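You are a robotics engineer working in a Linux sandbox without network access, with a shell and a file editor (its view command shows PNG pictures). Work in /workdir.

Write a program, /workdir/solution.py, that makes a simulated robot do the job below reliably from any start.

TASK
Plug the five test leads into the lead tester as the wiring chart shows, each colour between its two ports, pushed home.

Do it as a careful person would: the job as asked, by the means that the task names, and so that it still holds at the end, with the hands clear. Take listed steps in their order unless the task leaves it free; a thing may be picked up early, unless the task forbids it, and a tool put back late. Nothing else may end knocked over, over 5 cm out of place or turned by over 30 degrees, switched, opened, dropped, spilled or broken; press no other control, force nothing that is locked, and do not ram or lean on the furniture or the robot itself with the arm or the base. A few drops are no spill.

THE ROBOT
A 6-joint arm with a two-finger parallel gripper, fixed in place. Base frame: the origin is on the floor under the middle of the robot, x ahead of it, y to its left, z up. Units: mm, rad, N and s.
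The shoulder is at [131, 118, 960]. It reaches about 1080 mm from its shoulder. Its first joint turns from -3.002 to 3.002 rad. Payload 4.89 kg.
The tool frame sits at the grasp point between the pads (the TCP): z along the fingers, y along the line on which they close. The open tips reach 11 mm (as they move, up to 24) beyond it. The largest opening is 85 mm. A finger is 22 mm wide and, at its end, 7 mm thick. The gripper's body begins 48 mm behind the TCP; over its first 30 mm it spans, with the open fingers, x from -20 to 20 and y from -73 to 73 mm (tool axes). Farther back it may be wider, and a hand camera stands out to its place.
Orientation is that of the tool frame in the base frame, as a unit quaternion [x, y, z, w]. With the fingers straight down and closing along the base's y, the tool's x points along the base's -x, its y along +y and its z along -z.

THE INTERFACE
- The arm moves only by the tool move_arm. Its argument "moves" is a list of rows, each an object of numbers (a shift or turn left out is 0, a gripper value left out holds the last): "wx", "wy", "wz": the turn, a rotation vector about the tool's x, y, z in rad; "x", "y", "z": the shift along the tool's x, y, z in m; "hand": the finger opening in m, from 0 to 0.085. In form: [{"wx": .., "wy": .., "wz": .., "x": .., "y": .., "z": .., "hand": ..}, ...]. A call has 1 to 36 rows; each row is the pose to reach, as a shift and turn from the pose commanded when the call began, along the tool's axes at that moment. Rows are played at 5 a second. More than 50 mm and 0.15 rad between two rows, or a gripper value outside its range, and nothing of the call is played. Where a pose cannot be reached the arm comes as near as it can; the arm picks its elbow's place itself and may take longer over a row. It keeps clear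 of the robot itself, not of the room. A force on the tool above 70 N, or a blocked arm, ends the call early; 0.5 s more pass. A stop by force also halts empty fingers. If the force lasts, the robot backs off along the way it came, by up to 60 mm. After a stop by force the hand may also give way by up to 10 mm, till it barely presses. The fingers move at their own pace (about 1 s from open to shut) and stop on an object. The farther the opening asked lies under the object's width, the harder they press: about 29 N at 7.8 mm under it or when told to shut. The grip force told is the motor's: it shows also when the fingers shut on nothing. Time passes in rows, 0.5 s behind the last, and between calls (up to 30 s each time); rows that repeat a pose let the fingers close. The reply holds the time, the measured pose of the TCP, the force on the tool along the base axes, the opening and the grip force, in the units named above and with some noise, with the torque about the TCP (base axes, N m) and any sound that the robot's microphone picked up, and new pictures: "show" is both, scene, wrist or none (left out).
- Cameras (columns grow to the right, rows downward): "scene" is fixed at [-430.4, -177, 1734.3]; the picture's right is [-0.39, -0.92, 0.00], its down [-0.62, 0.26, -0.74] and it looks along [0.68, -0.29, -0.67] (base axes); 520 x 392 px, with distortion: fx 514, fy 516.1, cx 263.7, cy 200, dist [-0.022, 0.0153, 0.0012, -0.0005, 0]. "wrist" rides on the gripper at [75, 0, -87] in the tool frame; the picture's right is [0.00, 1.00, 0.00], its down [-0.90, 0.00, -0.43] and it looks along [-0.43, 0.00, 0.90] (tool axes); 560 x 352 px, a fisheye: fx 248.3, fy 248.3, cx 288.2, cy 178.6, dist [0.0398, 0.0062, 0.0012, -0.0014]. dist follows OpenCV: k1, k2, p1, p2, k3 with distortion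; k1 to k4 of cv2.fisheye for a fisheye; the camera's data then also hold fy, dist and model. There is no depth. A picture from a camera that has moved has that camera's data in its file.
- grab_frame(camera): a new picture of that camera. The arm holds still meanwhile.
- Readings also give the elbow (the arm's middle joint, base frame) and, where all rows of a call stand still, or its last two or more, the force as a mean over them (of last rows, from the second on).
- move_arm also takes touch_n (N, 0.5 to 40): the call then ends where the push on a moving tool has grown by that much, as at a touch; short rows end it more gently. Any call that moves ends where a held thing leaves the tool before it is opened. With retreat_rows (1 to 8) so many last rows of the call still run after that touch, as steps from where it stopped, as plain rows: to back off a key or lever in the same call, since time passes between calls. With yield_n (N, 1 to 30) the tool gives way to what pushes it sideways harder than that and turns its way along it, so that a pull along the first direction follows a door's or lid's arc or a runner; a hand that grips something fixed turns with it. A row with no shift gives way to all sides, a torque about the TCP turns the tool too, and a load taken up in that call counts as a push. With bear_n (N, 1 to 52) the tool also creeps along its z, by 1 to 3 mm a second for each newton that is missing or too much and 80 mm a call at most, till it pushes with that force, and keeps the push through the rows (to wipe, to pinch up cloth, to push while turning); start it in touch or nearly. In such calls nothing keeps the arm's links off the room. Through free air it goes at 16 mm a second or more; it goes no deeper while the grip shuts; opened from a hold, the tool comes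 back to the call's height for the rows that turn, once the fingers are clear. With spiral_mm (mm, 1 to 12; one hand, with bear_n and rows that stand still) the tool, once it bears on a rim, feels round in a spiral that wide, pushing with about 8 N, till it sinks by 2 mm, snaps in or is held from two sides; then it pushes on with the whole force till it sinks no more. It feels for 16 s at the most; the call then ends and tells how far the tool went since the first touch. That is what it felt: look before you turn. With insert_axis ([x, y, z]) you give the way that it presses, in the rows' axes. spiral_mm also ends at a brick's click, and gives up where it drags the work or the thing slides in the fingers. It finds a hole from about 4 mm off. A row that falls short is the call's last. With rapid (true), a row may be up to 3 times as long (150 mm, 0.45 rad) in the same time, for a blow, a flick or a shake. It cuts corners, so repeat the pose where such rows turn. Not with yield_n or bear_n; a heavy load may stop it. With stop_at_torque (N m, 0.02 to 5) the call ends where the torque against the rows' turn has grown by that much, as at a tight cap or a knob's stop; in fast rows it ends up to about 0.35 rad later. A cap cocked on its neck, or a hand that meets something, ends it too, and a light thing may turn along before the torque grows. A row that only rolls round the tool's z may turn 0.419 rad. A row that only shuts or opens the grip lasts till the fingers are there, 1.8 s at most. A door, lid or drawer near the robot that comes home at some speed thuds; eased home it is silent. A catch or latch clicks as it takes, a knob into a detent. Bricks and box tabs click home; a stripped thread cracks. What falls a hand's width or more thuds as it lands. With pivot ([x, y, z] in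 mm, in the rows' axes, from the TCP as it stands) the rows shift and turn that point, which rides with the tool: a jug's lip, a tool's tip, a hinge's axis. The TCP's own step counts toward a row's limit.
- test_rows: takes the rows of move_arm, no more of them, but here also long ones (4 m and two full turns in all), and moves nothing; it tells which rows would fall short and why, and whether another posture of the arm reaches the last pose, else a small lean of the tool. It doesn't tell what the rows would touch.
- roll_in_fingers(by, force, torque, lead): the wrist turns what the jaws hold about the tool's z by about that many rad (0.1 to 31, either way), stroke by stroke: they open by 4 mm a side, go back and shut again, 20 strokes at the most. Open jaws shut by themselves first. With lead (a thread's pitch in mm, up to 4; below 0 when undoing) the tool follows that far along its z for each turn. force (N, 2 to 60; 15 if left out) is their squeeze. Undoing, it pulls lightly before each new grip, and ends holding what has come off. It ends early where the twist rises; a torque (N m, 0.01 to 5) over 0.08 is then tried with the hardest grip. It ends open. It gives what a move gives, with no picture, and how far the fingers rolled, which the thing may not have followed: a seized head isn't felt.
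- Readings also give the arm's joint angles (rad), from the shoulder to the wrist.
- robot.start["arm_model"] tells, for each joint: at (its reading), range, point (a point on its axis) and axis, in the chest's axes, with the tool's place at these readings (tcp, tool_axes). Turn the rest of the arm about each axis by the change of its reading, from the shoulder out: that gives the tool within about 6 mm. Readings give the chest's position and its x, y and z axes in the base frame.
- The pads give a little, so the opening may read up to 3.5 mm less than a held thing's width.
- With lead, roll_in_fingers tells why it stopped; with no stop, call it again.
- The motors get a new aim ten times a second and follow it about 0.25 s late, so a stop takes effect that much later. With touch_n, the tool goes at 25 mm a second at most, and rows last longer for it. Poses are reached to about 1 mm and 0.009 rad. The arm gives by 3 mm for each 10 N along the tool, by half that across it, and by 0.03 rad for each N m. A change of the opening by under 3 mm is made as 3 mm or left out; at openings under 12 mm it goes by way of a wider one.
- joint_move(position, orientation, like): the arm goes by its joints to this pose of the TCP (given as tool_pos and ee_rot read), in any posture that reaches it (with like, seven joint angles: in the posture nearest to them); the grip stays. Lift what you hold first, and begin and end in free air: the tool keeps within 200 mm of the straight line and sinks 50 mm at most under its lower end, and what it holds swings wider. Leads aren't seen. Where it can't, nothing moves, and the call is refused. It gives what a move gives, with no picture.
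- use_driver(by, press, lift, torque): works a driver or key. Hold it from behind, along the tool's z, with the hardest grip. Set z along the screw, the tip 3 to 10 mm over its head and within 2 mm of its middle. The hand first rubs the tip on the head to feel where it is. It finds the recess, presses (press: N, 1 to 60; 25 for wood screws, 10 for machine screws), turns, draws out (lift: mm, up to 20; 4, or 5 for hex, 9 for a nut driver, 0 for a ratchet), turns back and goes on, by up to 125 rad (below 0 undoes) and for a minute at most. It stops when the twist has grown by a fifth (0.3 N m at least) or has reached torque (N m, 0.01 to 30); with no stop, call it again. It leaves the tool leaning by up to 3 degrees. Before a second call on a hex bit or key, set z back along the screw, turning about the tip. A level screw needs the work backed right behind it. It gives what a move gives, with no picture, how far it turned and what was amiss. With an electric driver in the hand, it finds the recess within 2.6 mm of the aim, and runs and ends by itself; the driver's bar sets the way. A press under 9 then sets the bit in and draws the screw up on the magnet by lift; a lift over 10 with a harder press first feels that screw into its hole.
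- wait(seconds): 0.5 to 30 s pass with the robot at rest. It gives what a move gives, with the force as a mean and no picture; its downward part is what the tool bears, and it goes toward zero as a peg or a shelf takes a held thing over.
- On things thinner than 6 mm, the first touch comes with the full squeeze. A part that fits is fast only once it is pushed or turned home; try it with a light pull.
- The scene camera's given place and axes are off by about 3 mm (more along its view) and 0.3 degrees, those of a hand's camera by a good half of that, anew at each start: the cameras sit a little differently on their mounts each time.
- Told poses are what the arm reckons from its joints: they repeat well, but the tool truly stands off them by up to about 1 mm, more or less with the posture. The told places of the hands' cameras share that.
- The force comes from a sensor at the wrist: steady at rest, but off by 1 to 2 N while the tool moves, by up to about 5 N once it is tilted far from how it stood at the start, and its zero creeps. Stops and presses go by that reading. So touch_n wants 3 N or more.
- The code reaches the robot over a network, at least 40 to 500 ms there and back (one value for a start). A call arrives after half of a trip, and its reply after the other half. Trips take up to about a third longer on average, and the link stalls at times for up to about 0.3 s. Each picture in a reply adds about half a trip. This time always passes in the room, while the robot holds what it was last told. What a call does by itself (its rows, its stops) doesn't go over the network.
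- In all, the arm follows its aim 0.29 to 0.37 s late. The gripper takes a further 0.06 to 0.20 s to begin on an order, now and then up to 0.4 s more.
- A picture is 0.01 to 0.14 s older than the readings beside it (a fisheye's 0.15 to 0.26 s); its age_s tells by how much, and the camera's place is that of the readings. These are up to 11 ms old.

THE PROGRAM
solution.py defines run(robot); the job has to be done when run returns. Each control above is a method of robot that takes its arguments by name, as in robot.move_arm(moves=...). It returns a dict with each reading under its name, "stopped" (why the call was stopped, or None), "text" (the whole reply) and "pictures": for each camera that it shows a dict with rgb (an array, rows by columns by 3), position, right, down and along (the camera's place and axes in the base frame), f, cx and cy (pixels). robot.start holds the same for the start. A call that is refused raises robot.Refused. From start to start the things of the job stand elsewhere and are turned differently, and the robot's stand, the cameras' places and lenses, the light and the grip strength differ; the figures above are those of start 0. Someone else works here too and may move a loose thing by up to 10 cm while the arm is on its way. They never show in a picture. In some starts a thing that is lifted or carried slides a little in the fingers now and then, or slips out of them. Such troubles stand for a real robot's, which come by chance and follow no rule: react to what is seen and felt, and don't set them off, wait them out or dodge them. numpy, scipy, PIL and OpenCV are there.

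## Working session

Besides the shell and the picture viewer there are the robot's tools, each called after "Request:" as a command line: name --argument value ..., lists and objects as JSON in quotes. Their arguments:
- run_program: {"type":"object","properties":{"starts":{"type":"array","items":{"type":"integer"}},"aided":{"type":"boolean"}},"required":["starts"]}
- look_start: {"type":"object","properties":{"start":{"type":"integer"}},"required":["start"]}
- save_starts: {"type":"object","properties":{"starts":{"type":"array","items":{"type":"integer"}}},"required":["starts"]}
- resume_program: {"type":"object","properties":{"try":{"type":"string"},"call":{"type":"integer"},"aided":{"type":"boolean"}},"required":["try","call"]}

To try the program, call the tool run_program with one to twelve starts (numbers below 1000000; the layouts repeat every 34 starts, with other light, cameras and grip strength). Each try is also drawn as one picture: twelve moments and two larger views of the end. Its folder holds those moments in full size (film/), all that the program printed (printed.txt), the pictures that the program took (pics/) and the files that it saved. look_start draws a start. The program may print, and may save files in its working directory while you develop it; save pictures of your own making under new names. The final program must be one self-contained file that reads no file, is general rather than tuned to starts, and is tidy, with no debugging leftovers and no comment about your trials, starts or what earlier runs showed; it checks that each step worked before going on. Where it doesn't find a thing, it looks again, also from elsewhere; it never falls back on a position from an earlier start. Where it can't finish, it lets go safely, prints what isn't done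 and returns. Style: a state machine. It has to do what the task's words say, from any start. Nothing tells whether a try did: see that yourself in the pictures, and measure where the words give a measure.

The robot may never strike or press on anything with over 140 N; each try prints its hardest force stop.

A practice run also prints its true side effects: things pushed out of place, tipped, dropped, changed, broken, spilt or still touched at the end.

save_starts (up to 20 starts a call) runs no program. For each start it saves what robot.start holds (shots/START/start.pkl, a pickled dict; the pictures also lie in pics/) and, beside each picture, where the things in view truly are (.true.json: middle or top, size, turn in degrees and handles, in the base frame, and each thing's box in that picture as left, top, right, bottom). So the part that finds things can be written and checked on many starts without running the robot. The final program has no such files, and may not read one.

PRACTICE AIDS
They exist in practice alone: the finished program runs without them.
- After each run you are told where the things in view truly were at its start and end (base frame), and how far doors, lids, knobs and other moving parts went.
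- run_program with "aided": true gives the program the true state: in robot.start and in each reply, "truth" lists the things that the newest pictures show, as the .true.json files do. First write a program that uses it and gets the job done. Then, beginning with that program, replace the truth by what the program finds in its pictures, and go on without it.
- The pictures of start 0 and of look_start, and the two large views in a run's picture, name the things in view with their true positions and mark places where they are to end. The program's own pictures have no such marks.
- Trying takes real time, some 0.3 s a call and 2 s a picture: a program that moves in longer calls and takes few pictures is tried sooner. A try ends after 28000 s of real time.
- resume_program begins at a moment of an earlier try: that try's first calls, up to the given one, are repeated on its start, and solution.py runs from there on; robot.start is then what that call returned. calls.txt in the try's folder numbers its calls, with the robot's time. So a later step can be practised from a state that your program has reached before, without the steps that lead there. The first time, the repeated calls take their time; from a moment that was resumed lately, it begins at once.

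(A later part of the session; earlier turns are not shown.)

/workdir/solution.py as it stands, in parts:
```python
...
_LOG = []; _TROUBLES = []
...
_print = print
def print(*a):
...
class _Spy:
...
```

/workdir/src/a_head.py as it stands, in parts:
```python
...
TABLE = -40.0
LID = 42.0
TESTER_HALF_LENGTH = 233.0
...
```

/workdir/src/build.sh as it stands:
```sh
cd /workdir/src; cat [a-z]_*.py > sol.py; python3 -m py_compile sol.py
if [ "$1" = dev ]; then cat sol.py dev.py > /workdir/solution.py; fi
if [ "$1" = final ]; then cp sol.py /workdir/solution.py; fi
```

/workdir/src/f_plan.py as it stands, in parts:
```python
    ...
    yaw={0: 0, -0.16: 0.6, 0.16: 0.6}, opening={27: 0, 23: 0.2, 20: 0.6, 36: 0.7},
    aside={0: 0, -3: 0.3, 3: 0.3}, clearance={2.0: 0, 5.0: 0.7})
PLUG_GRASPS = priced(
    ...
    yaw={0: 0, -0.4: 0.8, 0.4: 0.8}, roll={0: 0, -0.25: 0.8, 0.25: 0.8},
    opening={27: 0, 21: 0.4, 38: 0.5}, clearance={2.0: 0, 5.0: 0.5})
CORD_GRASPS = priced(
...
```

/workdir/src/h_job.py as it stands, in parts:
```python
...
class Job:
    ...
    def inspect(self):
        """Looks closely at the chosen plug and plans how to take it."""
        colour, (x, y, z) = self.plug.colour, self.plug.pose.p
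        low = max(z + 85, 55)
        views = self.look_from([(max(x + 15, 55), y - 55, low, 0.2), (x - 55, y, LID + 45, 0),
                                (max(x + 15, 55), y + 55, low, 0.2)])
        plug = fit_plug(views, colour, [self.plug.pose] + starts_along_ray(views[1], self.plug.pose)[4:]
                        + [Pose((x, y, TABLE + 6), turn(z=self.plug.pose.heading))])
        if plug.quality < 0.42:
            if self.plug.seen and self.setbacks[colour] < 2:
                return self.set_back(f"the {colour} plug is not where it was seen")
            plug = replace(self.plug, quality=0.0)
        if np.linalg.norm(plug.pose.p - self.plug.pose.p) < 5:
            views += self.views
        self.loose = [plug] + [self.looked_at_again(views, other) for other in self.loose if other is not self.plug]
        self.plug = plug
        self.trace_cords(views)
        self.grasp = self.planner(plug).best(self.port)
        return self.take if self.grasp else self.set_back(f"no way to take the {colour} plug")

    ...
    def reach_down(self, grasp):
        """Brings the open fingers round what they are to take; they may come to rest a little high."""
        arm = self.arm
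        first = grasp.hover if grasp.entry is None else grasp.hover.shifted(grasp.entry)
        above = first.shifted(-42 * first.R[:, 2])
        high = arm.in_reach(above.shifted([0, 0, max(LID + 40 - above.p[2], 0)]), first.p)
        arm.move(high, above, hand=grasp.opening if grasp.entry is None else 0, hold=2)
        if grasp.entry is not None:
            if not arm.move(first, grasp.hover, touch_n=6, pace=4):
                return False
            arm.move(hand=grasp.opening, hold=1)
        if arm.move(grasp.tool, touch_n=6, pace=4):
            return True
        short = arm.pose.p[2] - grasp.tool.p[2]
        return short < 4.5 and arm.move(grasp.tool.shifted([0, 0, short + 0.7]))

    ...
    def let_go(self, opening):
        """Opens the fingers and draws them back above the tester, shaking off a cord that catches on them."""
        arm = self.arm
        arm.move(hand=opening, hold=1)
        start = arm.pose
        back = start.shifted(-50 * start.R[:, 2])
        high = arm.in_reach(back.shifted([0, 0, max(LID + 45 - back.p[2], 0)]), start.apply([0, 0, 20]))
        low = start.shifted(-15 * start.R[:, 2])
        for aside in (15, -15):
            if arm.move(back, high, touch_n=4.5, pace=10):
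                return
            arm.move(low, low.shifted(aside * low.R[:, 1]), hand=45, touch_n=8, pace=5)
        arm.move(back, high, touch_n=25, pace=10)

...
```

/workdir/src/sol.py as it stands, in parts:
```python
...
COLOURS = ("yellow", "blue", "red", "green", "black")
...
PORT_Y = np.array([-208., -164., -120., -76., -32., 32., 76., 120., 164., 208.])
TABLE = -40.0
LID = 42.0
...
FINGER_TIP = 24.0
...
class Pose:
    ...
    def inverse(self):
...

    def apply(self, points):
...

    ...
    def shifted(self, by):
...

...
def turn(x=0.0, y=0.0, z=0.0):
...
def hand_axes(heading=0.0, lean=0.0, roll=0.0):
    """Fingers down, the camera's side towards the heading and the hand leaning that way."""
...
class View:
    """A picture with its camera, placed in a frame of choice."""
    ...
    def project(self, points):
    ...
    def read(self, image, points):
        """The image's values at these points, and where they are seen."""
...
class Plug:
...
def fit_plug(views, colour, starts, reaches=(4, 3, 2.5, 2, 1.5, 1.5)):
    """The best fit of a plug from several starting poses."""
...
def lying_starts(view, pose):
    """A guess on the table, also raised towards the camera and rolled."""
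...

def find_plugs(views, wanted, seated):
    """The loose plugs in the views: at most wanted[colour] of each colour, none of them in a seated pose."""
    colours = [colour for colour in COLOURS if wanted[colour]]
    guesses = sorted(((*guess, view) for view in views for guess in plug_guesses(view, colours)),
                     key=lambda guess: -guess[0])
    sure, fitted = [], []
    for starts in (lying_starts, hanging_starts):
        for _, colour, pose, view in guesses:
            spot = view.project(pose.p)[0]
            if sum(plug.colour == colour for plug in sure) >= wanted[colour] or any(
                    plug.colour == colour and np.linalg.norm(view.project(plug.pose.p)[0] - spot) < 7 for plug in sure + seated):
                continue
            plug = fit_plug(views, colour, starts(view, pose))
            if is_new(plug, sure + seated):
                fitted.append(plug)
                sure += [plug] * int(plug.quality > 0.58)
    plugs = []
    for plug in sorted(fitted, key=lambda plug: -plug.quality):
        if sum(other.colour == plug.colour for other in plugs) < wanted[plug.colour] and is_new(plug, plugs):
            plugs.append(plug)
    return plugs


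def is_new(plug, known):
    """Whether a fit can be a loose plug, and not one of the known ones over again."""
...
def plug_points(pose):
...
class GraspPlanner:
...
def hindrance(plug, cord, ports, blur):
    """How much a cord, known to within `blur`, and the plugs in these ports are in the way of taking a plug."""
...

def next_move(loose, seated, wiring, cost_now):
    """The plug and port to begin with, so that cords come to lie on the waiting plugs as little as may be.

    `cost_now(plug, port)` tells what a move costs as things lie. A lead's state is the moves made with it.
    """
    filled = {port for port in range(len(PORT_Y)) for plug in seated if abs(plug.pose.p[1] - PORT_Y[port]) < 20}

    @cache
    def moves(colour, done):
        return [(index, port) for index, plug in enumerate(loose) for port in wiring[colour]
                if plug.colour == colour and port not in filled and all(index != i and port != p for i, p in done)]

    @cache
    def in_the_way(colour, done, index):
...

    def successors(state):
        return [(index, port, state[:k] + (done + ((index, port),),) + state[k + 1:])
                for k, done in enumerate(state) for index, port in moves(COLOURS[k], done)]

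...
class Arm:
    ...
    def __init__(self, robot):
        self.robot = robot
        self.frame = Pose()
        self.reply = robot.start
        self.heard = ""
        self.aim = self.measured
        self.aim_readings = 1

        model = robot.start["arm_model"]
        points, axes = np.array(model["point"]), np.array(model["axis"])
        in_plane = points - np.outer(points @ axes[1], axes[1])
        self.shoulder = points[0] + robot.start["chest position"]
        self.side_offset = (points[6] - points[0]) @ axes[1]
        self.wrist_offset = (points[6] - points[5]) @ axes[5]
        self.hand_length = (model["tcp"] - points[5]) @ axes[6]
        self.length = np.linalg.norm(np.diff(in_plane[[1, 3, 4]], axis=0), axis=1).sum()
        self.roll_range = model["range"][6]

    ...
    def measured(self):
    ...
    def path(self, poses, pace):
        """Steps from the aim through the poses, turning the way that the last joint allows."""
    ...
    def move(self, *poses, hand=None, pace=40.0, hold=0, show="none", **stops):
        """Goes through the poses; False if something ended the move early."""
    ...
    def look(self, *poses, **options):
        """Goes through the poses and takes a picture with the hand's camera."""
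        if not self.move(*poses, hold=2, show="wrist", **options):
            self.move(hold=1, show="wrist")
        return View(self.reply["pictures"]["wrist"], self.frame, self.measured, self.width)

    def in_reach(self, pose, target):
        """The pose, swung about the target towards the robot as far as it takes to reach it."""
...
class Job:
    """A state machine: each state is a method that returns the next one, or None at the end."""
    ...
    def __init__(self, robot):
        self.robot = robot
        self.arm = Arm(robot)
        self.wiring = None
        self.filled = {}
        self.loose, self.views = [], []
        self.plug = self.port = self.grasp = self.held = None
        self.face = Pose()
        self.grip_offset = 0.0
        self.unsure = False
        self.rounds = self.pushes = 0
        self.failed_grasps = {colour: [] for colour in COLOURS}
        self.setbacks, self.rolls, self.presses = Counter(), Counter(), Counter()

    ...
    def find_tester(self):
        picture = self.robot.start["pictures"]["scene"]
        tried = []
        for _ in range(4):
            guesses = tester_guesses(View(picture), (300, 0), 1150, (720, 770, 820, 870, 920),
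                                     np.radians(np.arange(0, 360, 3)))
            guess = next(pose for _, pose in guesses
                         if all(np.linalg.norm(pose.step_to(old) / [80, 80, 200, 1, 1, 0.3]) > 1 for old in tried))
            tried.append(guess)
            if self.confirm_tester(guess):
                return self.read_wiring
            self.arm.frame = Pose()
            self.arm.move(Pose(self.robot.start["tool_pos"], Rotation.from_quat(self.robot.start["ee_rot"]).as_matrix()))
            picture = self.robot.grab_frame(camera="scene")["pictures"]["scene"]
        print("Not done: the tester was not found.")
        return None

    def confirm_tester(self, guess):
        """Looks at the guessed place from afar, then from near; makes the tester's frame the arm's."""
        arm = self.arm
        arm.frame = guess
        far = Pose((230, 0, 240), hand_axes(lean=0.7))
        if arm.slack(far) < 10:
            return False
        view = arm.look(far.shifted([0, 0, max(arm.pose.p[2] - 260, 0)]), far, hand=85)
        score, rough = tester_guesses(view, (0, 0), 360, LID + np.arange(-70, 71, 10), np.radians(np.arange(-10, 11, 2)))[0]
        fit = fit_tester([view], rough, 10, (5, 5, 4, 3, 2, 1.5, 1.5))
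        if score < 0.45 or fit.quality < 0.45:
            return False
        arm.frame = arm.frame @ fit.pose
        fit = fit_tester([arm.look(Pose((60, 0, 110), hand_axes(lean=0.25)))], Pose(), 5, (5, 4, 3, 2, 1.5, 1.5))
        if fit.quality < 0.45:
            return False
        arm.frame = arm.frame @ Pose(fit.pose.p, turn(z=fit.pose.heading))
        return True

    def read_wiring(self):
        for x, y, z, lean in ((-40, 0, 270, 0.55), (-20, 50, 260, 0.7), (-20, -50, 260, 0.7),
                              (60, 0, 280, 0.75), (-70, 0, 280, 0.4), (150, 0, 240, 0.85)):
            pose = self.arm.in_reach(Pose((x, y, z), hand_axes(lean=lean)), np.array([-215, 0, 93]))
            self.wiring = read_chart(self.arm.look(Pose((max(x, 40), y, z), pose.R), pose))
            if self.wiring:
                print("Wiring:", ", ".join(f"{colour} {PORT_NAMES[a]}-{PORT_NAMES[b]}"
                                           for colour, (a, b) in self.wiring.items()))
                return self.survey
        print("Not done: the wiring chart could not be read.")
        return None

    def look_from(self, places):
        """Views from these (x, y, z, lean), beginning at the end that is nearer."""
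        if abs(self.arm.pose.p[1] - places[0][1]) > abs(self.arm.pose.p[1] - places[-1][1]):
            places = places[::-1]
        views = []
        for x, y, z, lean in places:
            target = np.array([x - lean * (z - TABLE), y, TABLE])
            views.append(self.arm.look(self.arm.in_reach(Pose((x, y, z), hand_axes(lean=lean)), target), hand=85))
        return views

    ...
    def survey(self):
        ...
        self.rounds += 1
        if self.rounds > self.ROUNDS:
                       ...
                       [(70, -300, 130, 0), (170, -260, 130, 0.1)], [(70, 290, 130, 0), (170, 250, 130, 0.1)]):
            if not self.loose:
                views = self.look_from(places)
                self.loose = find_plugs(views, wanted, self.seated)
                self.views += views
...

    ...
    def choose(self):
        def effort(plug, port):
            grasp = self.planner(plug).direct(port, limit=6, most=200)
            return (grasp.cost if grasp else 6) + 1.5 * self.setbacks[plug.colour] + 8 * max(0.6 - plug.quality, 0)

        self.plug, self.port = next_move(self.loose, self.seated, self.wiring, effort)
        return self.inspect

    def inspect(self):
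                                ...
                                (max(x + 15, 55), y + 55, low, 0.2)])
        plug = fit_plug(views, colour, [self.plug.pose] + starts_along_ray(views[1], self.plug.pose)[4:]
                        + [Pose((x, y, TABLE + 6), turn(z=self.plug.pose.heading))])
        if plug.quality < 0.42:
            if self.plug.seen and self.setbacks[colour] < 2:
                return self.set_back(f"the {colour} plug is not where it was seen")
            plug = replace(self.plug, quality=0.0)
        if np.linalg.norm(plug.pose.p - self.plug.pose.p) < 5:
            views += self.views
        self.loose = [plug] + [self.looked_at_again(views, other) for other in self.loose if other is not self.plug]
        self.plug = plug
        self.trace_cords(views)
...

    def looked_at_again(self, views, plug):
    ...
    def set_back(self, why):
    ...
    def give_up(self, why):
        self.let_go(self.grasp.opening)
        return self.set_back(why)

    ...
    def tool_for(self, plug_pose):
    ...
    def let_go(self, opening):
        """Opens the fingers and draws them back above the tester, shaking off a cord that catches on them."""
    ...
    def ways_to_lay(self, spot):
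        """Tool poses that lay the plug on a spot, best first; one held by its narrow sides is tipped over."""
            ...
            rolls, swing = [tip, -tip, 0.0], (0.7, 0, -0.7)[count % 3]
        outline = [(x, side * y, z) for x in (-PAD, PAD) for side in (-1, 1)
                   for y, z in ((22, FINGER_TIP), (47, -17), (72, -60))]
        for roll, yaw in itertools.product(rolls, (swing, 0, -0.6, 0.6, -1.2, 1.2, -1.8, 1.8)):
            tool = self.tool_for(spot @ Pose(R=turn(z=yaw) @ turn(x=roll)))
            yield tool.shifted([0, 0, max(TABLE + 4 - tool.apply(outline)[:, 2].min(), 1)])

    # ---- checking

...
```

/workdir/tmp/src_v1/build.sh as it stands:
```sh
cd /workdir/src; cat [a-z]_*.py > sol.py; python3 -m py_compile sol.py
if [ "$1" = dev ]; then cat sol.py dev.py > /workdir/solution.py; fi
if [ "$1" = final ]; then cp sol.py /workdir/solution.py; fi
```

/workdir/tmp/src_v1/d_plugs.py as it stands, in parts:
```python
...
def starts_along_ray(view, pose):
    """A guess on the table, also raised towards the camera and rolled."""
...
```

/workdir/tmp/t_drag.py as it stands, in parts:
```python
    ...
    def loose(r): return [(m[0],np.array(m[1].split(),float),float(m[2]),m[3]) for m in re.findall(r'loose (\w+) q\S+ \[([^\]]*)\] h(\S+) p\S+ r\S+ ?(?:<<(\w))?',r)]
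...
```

```bash
cd /workdir/src; python3 - <<'E'
def sub(f,a,b):
    s=open(f).read(); assert s.count(a)==1,(f,a,s.count(a)); open(f,'w').write(s.replace(a,b))
sub('d_plugs.py','''    for starts in (lying_starts, hanging_starts):
        for _, colour, pose, view in guesses:
            spot = view.project(pose.p)[0]
            if sum(plug.colour == colour for plug in sure) >= wanted[colour] or any(
                    plug.colour == colour and np.linalg.norm(view.project(plug.pose.p)[0] - spot) < 7 for plug in sure + seated):
                continue
            plug = fit_plug(views, colour, starts(view, pose))
            if is_new(plug, sure + seated):
                fitted.append(plug)
                sure += [plug] * int(plug.quality > 0.58)
''','''    for starts, radius in ((lying_starts, np.inf), (hanging_starts, 290)):
        for _, colour, pose, view in guesses:
            spot = view.project(pose.p)[0]
            explained = any(plug.colour == colour and np.linalg.norm(view.project(plug.pose.p)[0] - spot) < 7
                            for plug in sure + known)
            complete = sum(plug.colour == colour for plug in sure) >= wanted[colour]
            if explained or complete or np.linalg.norm(pose.p) > radius:
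                continue
            plug = fit_plug(views, colour, starts(view, pose))
            if is_new(plug, sure + known):
                fitted.append(plug)
                if plug.quality > 0.58:
                    sure.append(plug)
''')
sub('d_plugs.py','''def find_plugs(views, wanted, seated):
    """The loose plugs in the views: at most wanted[colour] of each colour, none of them in a seated pose."""
    colours = [colour for colour in COLOURS if wanted[colour]]''','''def find_plugs(views, wanted, known):
    """The plugs in the views besides the known ones: at most wanted[colour] of each colour."""
    colours = [colour for colour in wanted if wanted[colour]]''')
sub('h_job.py','''        plug = fit_plug(views, colour, [self.plug.pose] + starts_along_ray(views[1], self.plug.pose)[4:]
                        + [Pose((x, y, TABLE + 6), turn(z=self.plug.pose.heading))])
        if plug.quality < 0.42:
            if self.plug.seen and self.setbacks[colour] < 2:
                return self.set_back(f"the {colour} plug is not where it was seen")
            plug = replace(self.plug, quality=0.0)
        if np.linalg.norm(plug.pose.p - self.plug.pose.p) < 5:
            views += self.views
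        self.loose = [plug] + [self.looked_at_again(views, other) for other in self.loose if other is not self.plug]
''','''        others = [other for other in self.loose if other is not self.plug]
        plug = fit_plug(views, colour, [self.plug.pose, Pose((x, y, TABLE + 6), turn(z=self.plug.pose.heading))]
                        + lying_starts(views[1], self.plug.pose)[4:])
        if plug.quality < 0.55:
            plug = max([plug] + find_plugs(views, {colour: 1}, others + self.seated), key=lambda plug: plug.quality)
        moved = self.plug.quality > 0.55 and np.linalg.norm(plug.pose.p - self.plug.pose.p) > 5
        if plug.quality < 0.42 or moved:
            if self.plug.seen and self.setbacks[colour] < 2:
                return self.set_back(f"the {colour} plug is not where it was seen")
        if plug.quality < 0.42:
            plug = replace(self.plug, quality=0.0)
        views += self.views
        self.loose = [plug] + [self.looked_at_again(views, other) for other in others]
''')
# ordering
sub('f_plan.py','''def next_move(loose, seated, wiring, cost_now):
    """The plug and port to begin with, so that cords come to lie on the waiting plugs as little as may be.

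    `cost_now(plug, port)` tells what a move costs as things lie. A lead's state is the moves made with it.
    """''','''def twisting(plug, mate, port):
    """What it costs to begin a lead with this move: carried across its mate, a plug twists the cord into a loop."""
    way, beside = PORT_Y[port] - plug.pose.p[1], mate.pose.p[1] - plug.pose.p[1]
    return 1.2 * (way * beside > 0 and abs(way) > 30) + 0.6 * (PORT_Y[port] * beside > 0)


def next_move(loose, seated, wiring, cost_now, reluctance):
    """The plug and port to begin with, so that cords come to lie on the waiting plugs as little as may be.

    `cost_now(plug, port)` tells what a move costs as things lie, and `reluctance(plug)` how much
    better it is put off. A lead's state is the moves made with it.
    """''')
s=open('f_plan.py').read()
a=s.index('    def successors(state):')
s=s[:a]+'''    def crossing(done, index, port):
        mates = [other for other in loose if other.colour == loose[index].colour and other is not loose[index]]
        return twisting(loose[index], mates[0], port) if mates and not done else 0

    def successors(state):
        return [(index, port, crossing(done, index, port), state[:k] + (done + ((index, port),),) + state[k + 1:])
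                for k, done in enumerate(state) for index, port in moves(COLOURS[k], done)]

    def foreseen(state, index):
        return sum(in_the_way(colour, done, index) for colour, done in zip(COLOURS, state))

    @cache
    def to_go(state):
        return min((foreseen(state, index) + extra + to_go(after) for index, _, extra, after in successors(state)), default=0)

    def lasting(index):
        """The part of a plug's present cost that waiting will not cure."""
        plug = loose[index]
        cords = [other.cord for other in loose if other.colour != plug.colour]
        if hindrance(plug, np.vstack(cords + [np.zeros((0, 3))]), [], 0) > 0.5:
            return 0
        return max(min(now[index, port] for k, port in now if k == index) - foreseen(start, index), 0)

    start = ((),) * len(COLOURS)
    now = {(index, port): cost_now(loose[index], port) for index, port, _, _ in successors(start)}
    _, index, port = min((now[index, port] - lasting(index) + reluctance(loose[index]) + extra + to_go(after), index, port)
                         for index, port, extra, after in successors(start))
    return loose[index], port


'''
open('f_plan.py','w').write(s)
sub('h_job.py','''            return (grasp.cost if grasp else 6) + 1.5 * self.setbacks[plug.colour] + 8 * max(0.6 - plug.quality, 0)

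        self.plug, self.port = next_move(self.loose, self.seated, self.wiring, effort)''','''            return grasp.cost if grasp else 6

        def reluctance(plug):
            return 1.5 * max(self.setbacks[plug.colour] - 1, 0) + 8 * max(0.6 - plug.quality, 0)

        self.plug, self.port = next_move(self.loose, self.seated, self.wiring, effort, reluctance)''')
# parking
s=open('h_job.py').read()
a=s.index('        outline = [(x, side * y, z)'); b=s.index('    # ---- checking')
s=s[:a]+'''        lean = np.arctan2(self.held.R[2, 0], -abs(self.held.R[0, 0])) % (2 * np.pi) - np.pi
        LEAN
'''+s[b:] if False else s
s=s.replace('''        for roll, yaw in itertools.product(rolls, (swing, 0, -0.6, 0.6, -1.2, 1.2, -1.8, 1.8)):
            tool = self.tool_for(spot @ Pose(R=turn(z=yaw) @ turn(x=roll)))
            yield tool.shifted([0, 0, max(TABLE + 4 - tool.apply(outline)[:, 2].min(), 1)])
''','''        lean = -np.arcsin(self.tool_for(Pose()).R[2, 0])
        tipped = self.held.inverse() @ Pose(R=turn(y=lean - np.clip(lean, -0.3, 0.4))) @ self.held
        for roll, yaw in itertools.product(rolls, (swing, 0, -0.6, 0.6, -1.2, 1.2, -1.8, 1.8)):
            tool = self.tool_for(spot @ Pose(R=turn(z=yaw) @ turn(x=roll) @ tipped.R))
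            lowest = min(tool.apply(outline)[:, 2].min() - 3, plug_points(tool @ self.held)[:, 2].min() - 1)
            yield tool.shifted([0, 0, TABLE - lowest])
''')
open('h_job.py','w').write(s)
# guarded survey after letting go
sub('h_job.py','''            views.append(self.arm.look(self.arm.in_reach(Pose((x, y, z), hand_axes(lean=lean)), target), hand=85))
''','''            pose = self.arm.in_reach(Pose((x, y, z), hand_axes(lean=lean)), target)
            views.append(self.arm.look(pose, hand=85, **({"touch_n": 5} if self.wary else {})))
''')
sub('h_job.py','''        self.unsure = False
''','''        self.unsure = self.wary = False
''')
sub('h_job.py','''        self.let_go(self.grasp.opening)
        return''','''        """Lets go; till the next plug is chosen the arm moves warily, in case a cord hangs on the hand."""
        self.let_go(self.grasp.opening)
        self.wary = True
        return''')
sub('h_job.py','''        self.plug, self.port = next_move(''','''        self.wary = not all(plug.seen for plug in self.loose)
        self.plug, self.port = next_move(''')
sub('h_job.py','''            if not self.loose:
                views = self.look_from(places)''','''            if not self.loose:
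                self.arm.move(hand=0, hold=1)
                views = self.look_from(places)''')
# height by touch
sub('h_job.py','''        arm.frame = arm.frame @ Pose(fit.pose.p, turn(z=fit.pose.heading))
        return True
''','''        arm.frame = arm.frame @ Pose(fit.pose.p, turn(z=fit.pose.heading))
        return True

    def feel_height(self):
        """Touches the bare part of the tester's lid, to learn how far off the camera's height is."""
        arm = self.arm
        touch = Pose((-45, 0, LID + FINGER_TIP), hand_axes())
        arm.move(touch.shifted([0, 0, 45]), hand=0, hold=1)
        arm.move(touch.shifted([0, 0, 12]), pace=10, hold=2)
        if not arm.move(touch.shifted([0, 0, -10]), touch_n=3, pace=0.7) and arm.reply["stopped"]:
            arm.camera_error = np.array([0, 0, arm.pose.p[2] - touch.p[2]])
            arm.frame = arm.frame.shifted(arm.camera_error)
        arm.move(touch.shifted([0, 0, 60]))
        return self.read_wiring
''')
sub('h_job.py','''                return self.read_wiring
            self.arm.frame''','''                return self.feel_height
            self.arm.frame''')
sub('g_arm.py','''        self.heard = ""
        self.aim = self.measured
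''','''        self.heard = ""
        self.camera_error = np.zeros(3)
        self.aim = self.measured
''')
sub('g_arm.py','''        return View(self.reply["pictures"]["wrist"], self.frame, self.measured, self.width)''','''        told = self.frame.shifted(-self.camera_error)
        return View(self.reply["pictures"]["wrist"], told, self.measured, self.width)''')
E
sh build.sh dev; cat > ../tmp/exp4.py <<'E'

def run(robot):
    spy = _Spy(robot); job = Job(spy); spy.job = job; arm = job.arm
    job.find_tester(); F = arm.frame
    job.feel_height()
    _print('err', arm.camera_error[2], 'frame z', F.p[2], 'lid at', F.p[2] + LID + arm.camera_error[2]); _print(_LOG[-2])
    t = Pose((290, 0, TABLE + FINGER_TIP), hand_axes())
    arm.move(t.shifted([0, 0, 150]), t.shifted([0, 0, 12]), hold=2); arm.move(t.shifted([0, 0, -10]), touch_n=3, pace=0.7)
    _print('table at', arm.measured.p[2] - FINGER_TIP, 'in frame', arm.pose.p[2] - FINGER_TIP); _print(_LOG[-1])
    arm.move(t.shifted([0, 0, 150]))
E
cat ../tmp/exp4.py >> ../solution.py; python3 - <<'E'
import sys; sys.path.insert(0,'/workdir/src')
from sol import *
class A: width=15
j=Job.__new__(Job); j.arm=A(); j.plug=Plug('red',Pose(),1); j.rolls=Counter()
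for h in (0,np.pi):
  for lean in (0.2,0.9,-0.6):
    j.held=Pose((-5,0,24),hand_axes(h,lean).T)
    t=next(j.ways_to_lay(Pose((100,0,-34)))); print(h,lean,round(-np.arcsin(t.R[2,0]),2),round(t.heading,2),(t@j.held).p.round(1))
E
```

```text
0 0.2 0.2 0.0 [100.    0.  -33.4]
0 0.9 0.4 0.0 [100.    0.  -27.2]
0 -0.6 -0.3 0.0 [100.    0.  -28.7]
3.141592653589793 0.2 0.2 3.14 [100.    0.  -33.4]
3.141592653589793 0.9 0.4 3.14 [100.    0.  -25.8]
3.141592653589793 -0.6 -0.3 3.14 [100.    0.  -30.2]
```

Request:
run_program --starts '[5,2]' --aided true

```text
start 5: the program ran to its end; ended at 29 s after 9 calls; force stops 0; side effects: none; picture: runs/016_start5/film.png
truly, at the start (base frame, mm): yellow test lead middle [611.0, -518.0, 744.0]; yellow lead plug middle [593.0, -635.0, 746.0], turned 159.0 degrees; yellow lead plug middle [548.0, -627.0, 746.0], turned 158.0 degrees; blue test lead middle [641.0, -527.0, 744.0]; blue lead plug middle [711.0, -633.0, 746.0], turned -155.0 degrees; blue lead plug middle [663.0, -639.0, 746.0], turned -155.0 degrees; red test lead middle [446.0, -571.0, 745.0]; red lead plug middle [392.0, -682.0, 746.0], turned 145.0 degrees; red lead plug middle [357.0, -650.0, 746.0], turned 146.0 degrees; green test lead middle [453.0, -555.0, 743.0]; green lead plug middle [509.0, -663.0, 746.0], turned -166.0 degrees; green lead plug middle [466.0, -676.0, 746.0], turned -165.0 degrees; black test lead middle [326.0, -597.0, 743.0]; black lead plug middle [287.0, -712.0, 746.0], turned 150.0 degrees; black lead plug middle [247.0, -689.0, 746.0], turned 150.0 degrees
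truly, at the end (base frame, mm): yellow test lead middle [611.0, -518.0, 744.0]; yellow lead plug middle [593.0, -635.0, 746.0], turned 159.0 degrees; yellow lead plug middle [548.0, -627.0, 746.0], turned 158.0 degrees; blue test lead middle [641.0, -527.0, 744.0]; blue lead plug middle [711.0, -633.0, 746.0], turned -155.0 degrees; blue lead plug middle [663.0, -639.0, 746.0], turned -155.0 degrees; red test lead middle [446.0, -571.0, 745.0]; red lead plug middle [392.0, -682.0, 746.0], turned 145.0 degrees; red lead plug middle [357.0, -650.0, 746.0], turned 146.0 degrees; green test lead middle [453.0, -555.0, 743.0]; green lead plug middle [509.0, -663.0, 746.0], turned -166.0 degrees; green lead plug middle [466.0, -676.0, 746.0], turned -165.0 degrees; black test lead middle [326.0, -597.0, 743.0]; black lead plug middle [287.0, -712.0, 746.0], turned 150.0 degrees; black lead plug middle [247.0, -689.0, 746.0], turned 150.0 degrees; red lock tub middle [110.0, -552.0, 751.0], turned 180.0 degrees
err 6.015183279963139 frame z 775.6749478636738 lid at 823.6901311436369
   #5 t17.5 [-45.4   0.1  72. ] F [-0.1  0.3  1.1] w 0.0 26.8  stopped in row 13: TOUCH; the commanded pose now l
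table at 738.9 in frame -42.72704167209031
   #8 t27.6 [289.7  -0.3 -18.7] F [-0.1  0.2  0.4] w 0.0 26.4  stopped in row 22: TOUCH; the commanded pose now l

start 2: the program ran to its end; ended at 31 s after 9 calls; force stops 0; side effects: none; picture: runs/016_start2/film.png
truly, at the start (base frame, mm): yellow test lead middle [727.0, -427.0, 743.0]; yellow lead plug middle [712.0, -548.0, 746.0], turned 162.0 degrees; yellow lead plug middle [668.0, -534.0, 746.0], turned 162.0 degrees; blue test lead middle [843.0, -384.0, 743.0]; blue lead plug middle [829.0, -505.0, 746.0], turned 162.0 degrees; blue lead plug middle [785.0, -491.0, 746.0], turned 162.0 degrees; red test lead middle [455.0, -392.0, 743.0]; red lead plug middle [501.0, -505.0, 746.0], turned -169.0 degrees; red lead plug middle [456.0, -514.0, 746.0], turned -169.0 degrees; green test lead middle [624.0, -403.0, 743.0]; green lead plug middle [590.0, -520.0, 746.0], turned 153.0 degrees; green lead plug middle [549.0, -499.0, 746.0], turned 153.0 degrees; black test lead middle [312.0, -443.0, 743.0]; black lead plug middle [347.0, -560.0, 746.0], turned -174.0 degrees; black lead plug middle [301.0, -564.0, 746.0], turned -174.0 degrees
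truly, at the end (base frame, mm): yellow test lead middle [727.0, -427.0, 743.0]; yellow lead plug middle [712.0, -548.0, 746.0], turned 162.0 degrees; yellow lead plug middle [668.0, -534.0, 746.0], turned 162.0 degrees; blue test lead middle [843.0, -384.0, 743.0]; blue lead plug middle [829.0, -505.0, 746.0], turned 162.0 degrees; blue lead plug middle [785.0, -491.0, 746.0], turned 162.0 degrees; red test lead middle [455.0, -392.0, 743.0]; red lead plug middle [501.0, -505.0, 746.0], turned -169.0 degrees; red lead plug middle [456.0, -514.0, 746.0], turned -169.0 degrees; green test lead middle [624.0, -403.0, 743.0]; green lead plug middle [590.0, -520.0, 746.0], turned 153.0 degrees; green lead plug middle [549.0, -499.0, 746.0], turned 153.0 degrees; black test lead middle [312.0, -443.0, 743.0]; black lead plug middle [347.0, -560.0, 746.0], turned -174.0 degrees; black lead plug middle [301.0, -564.0, 746.0], turned -174.0 degrees; red lock tub middle [210.0, -402.0, 751.0], turned 180.0 degrees
err 0.9403152887705346 frame z 782.2455860709705 lid at 825.185901359741
   #5 t18.5 [-44.6   0.1  66.9] F [0.1 0.1 0.7] w 0.0 33.0  stopped in row 20: TOUCH; the commanded pose now l
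table at 740.0 in frame -43.09472331786276
   #8 t29.1 [289.3  -0.4 -19.1] F [-0.4  0.1  0.4] w 0.0 32.4  stopped in row 22: TOUCH; the commanded pose now l
```

```bash
cd /workdir/src; sed -i 's/^LID = 42.0/LID = 45.0/' a_head.py; sed -i 's/clearance={2.0: 0, 5.0: 0.7}/clearance={1.2: 0, 4.5: 0.7}/; s/clearance={2.0: 0, 5.0: 0.5}/clearance={1.2: 0, 4.5: 0.5}/' f_plan.py; sed -i 's/LID + 40 - above/LID + 37 - above/; s/LID + 45 - back/LID + 42 - back/; s/(x - 55, y, LID + 45, 0)/(x - 55, y, LID + 42, 0)/' h_job.py; grep -n "LID" h_job.py | cut -c1-140; sh build.sh dev
```

```text
56:        score, rough = tester_guesses(view, (0, 0), 360, LID + np.arange(-70, 71, 10), np.radians(np.arange(-10, 11, 2)))[0]
70:        touch = Pose((-45, 0, LID + FINGER_TIP), hand_axes())
182:        views = self.look_from([(max(x + 15, 55), y - 55, low, 0.2), (x - 55, y, LID + 42, 0),
240:        high = arm.in_reach(above.shifted([0, 0, max(LID + 37 - above.p[2], 0)]), first.p)
367:        high = arm.in_reach(back.shifted([0, 0, max(LID + 42 - back.p[2], 0)]), start.apply([0, 0, 20]))
```

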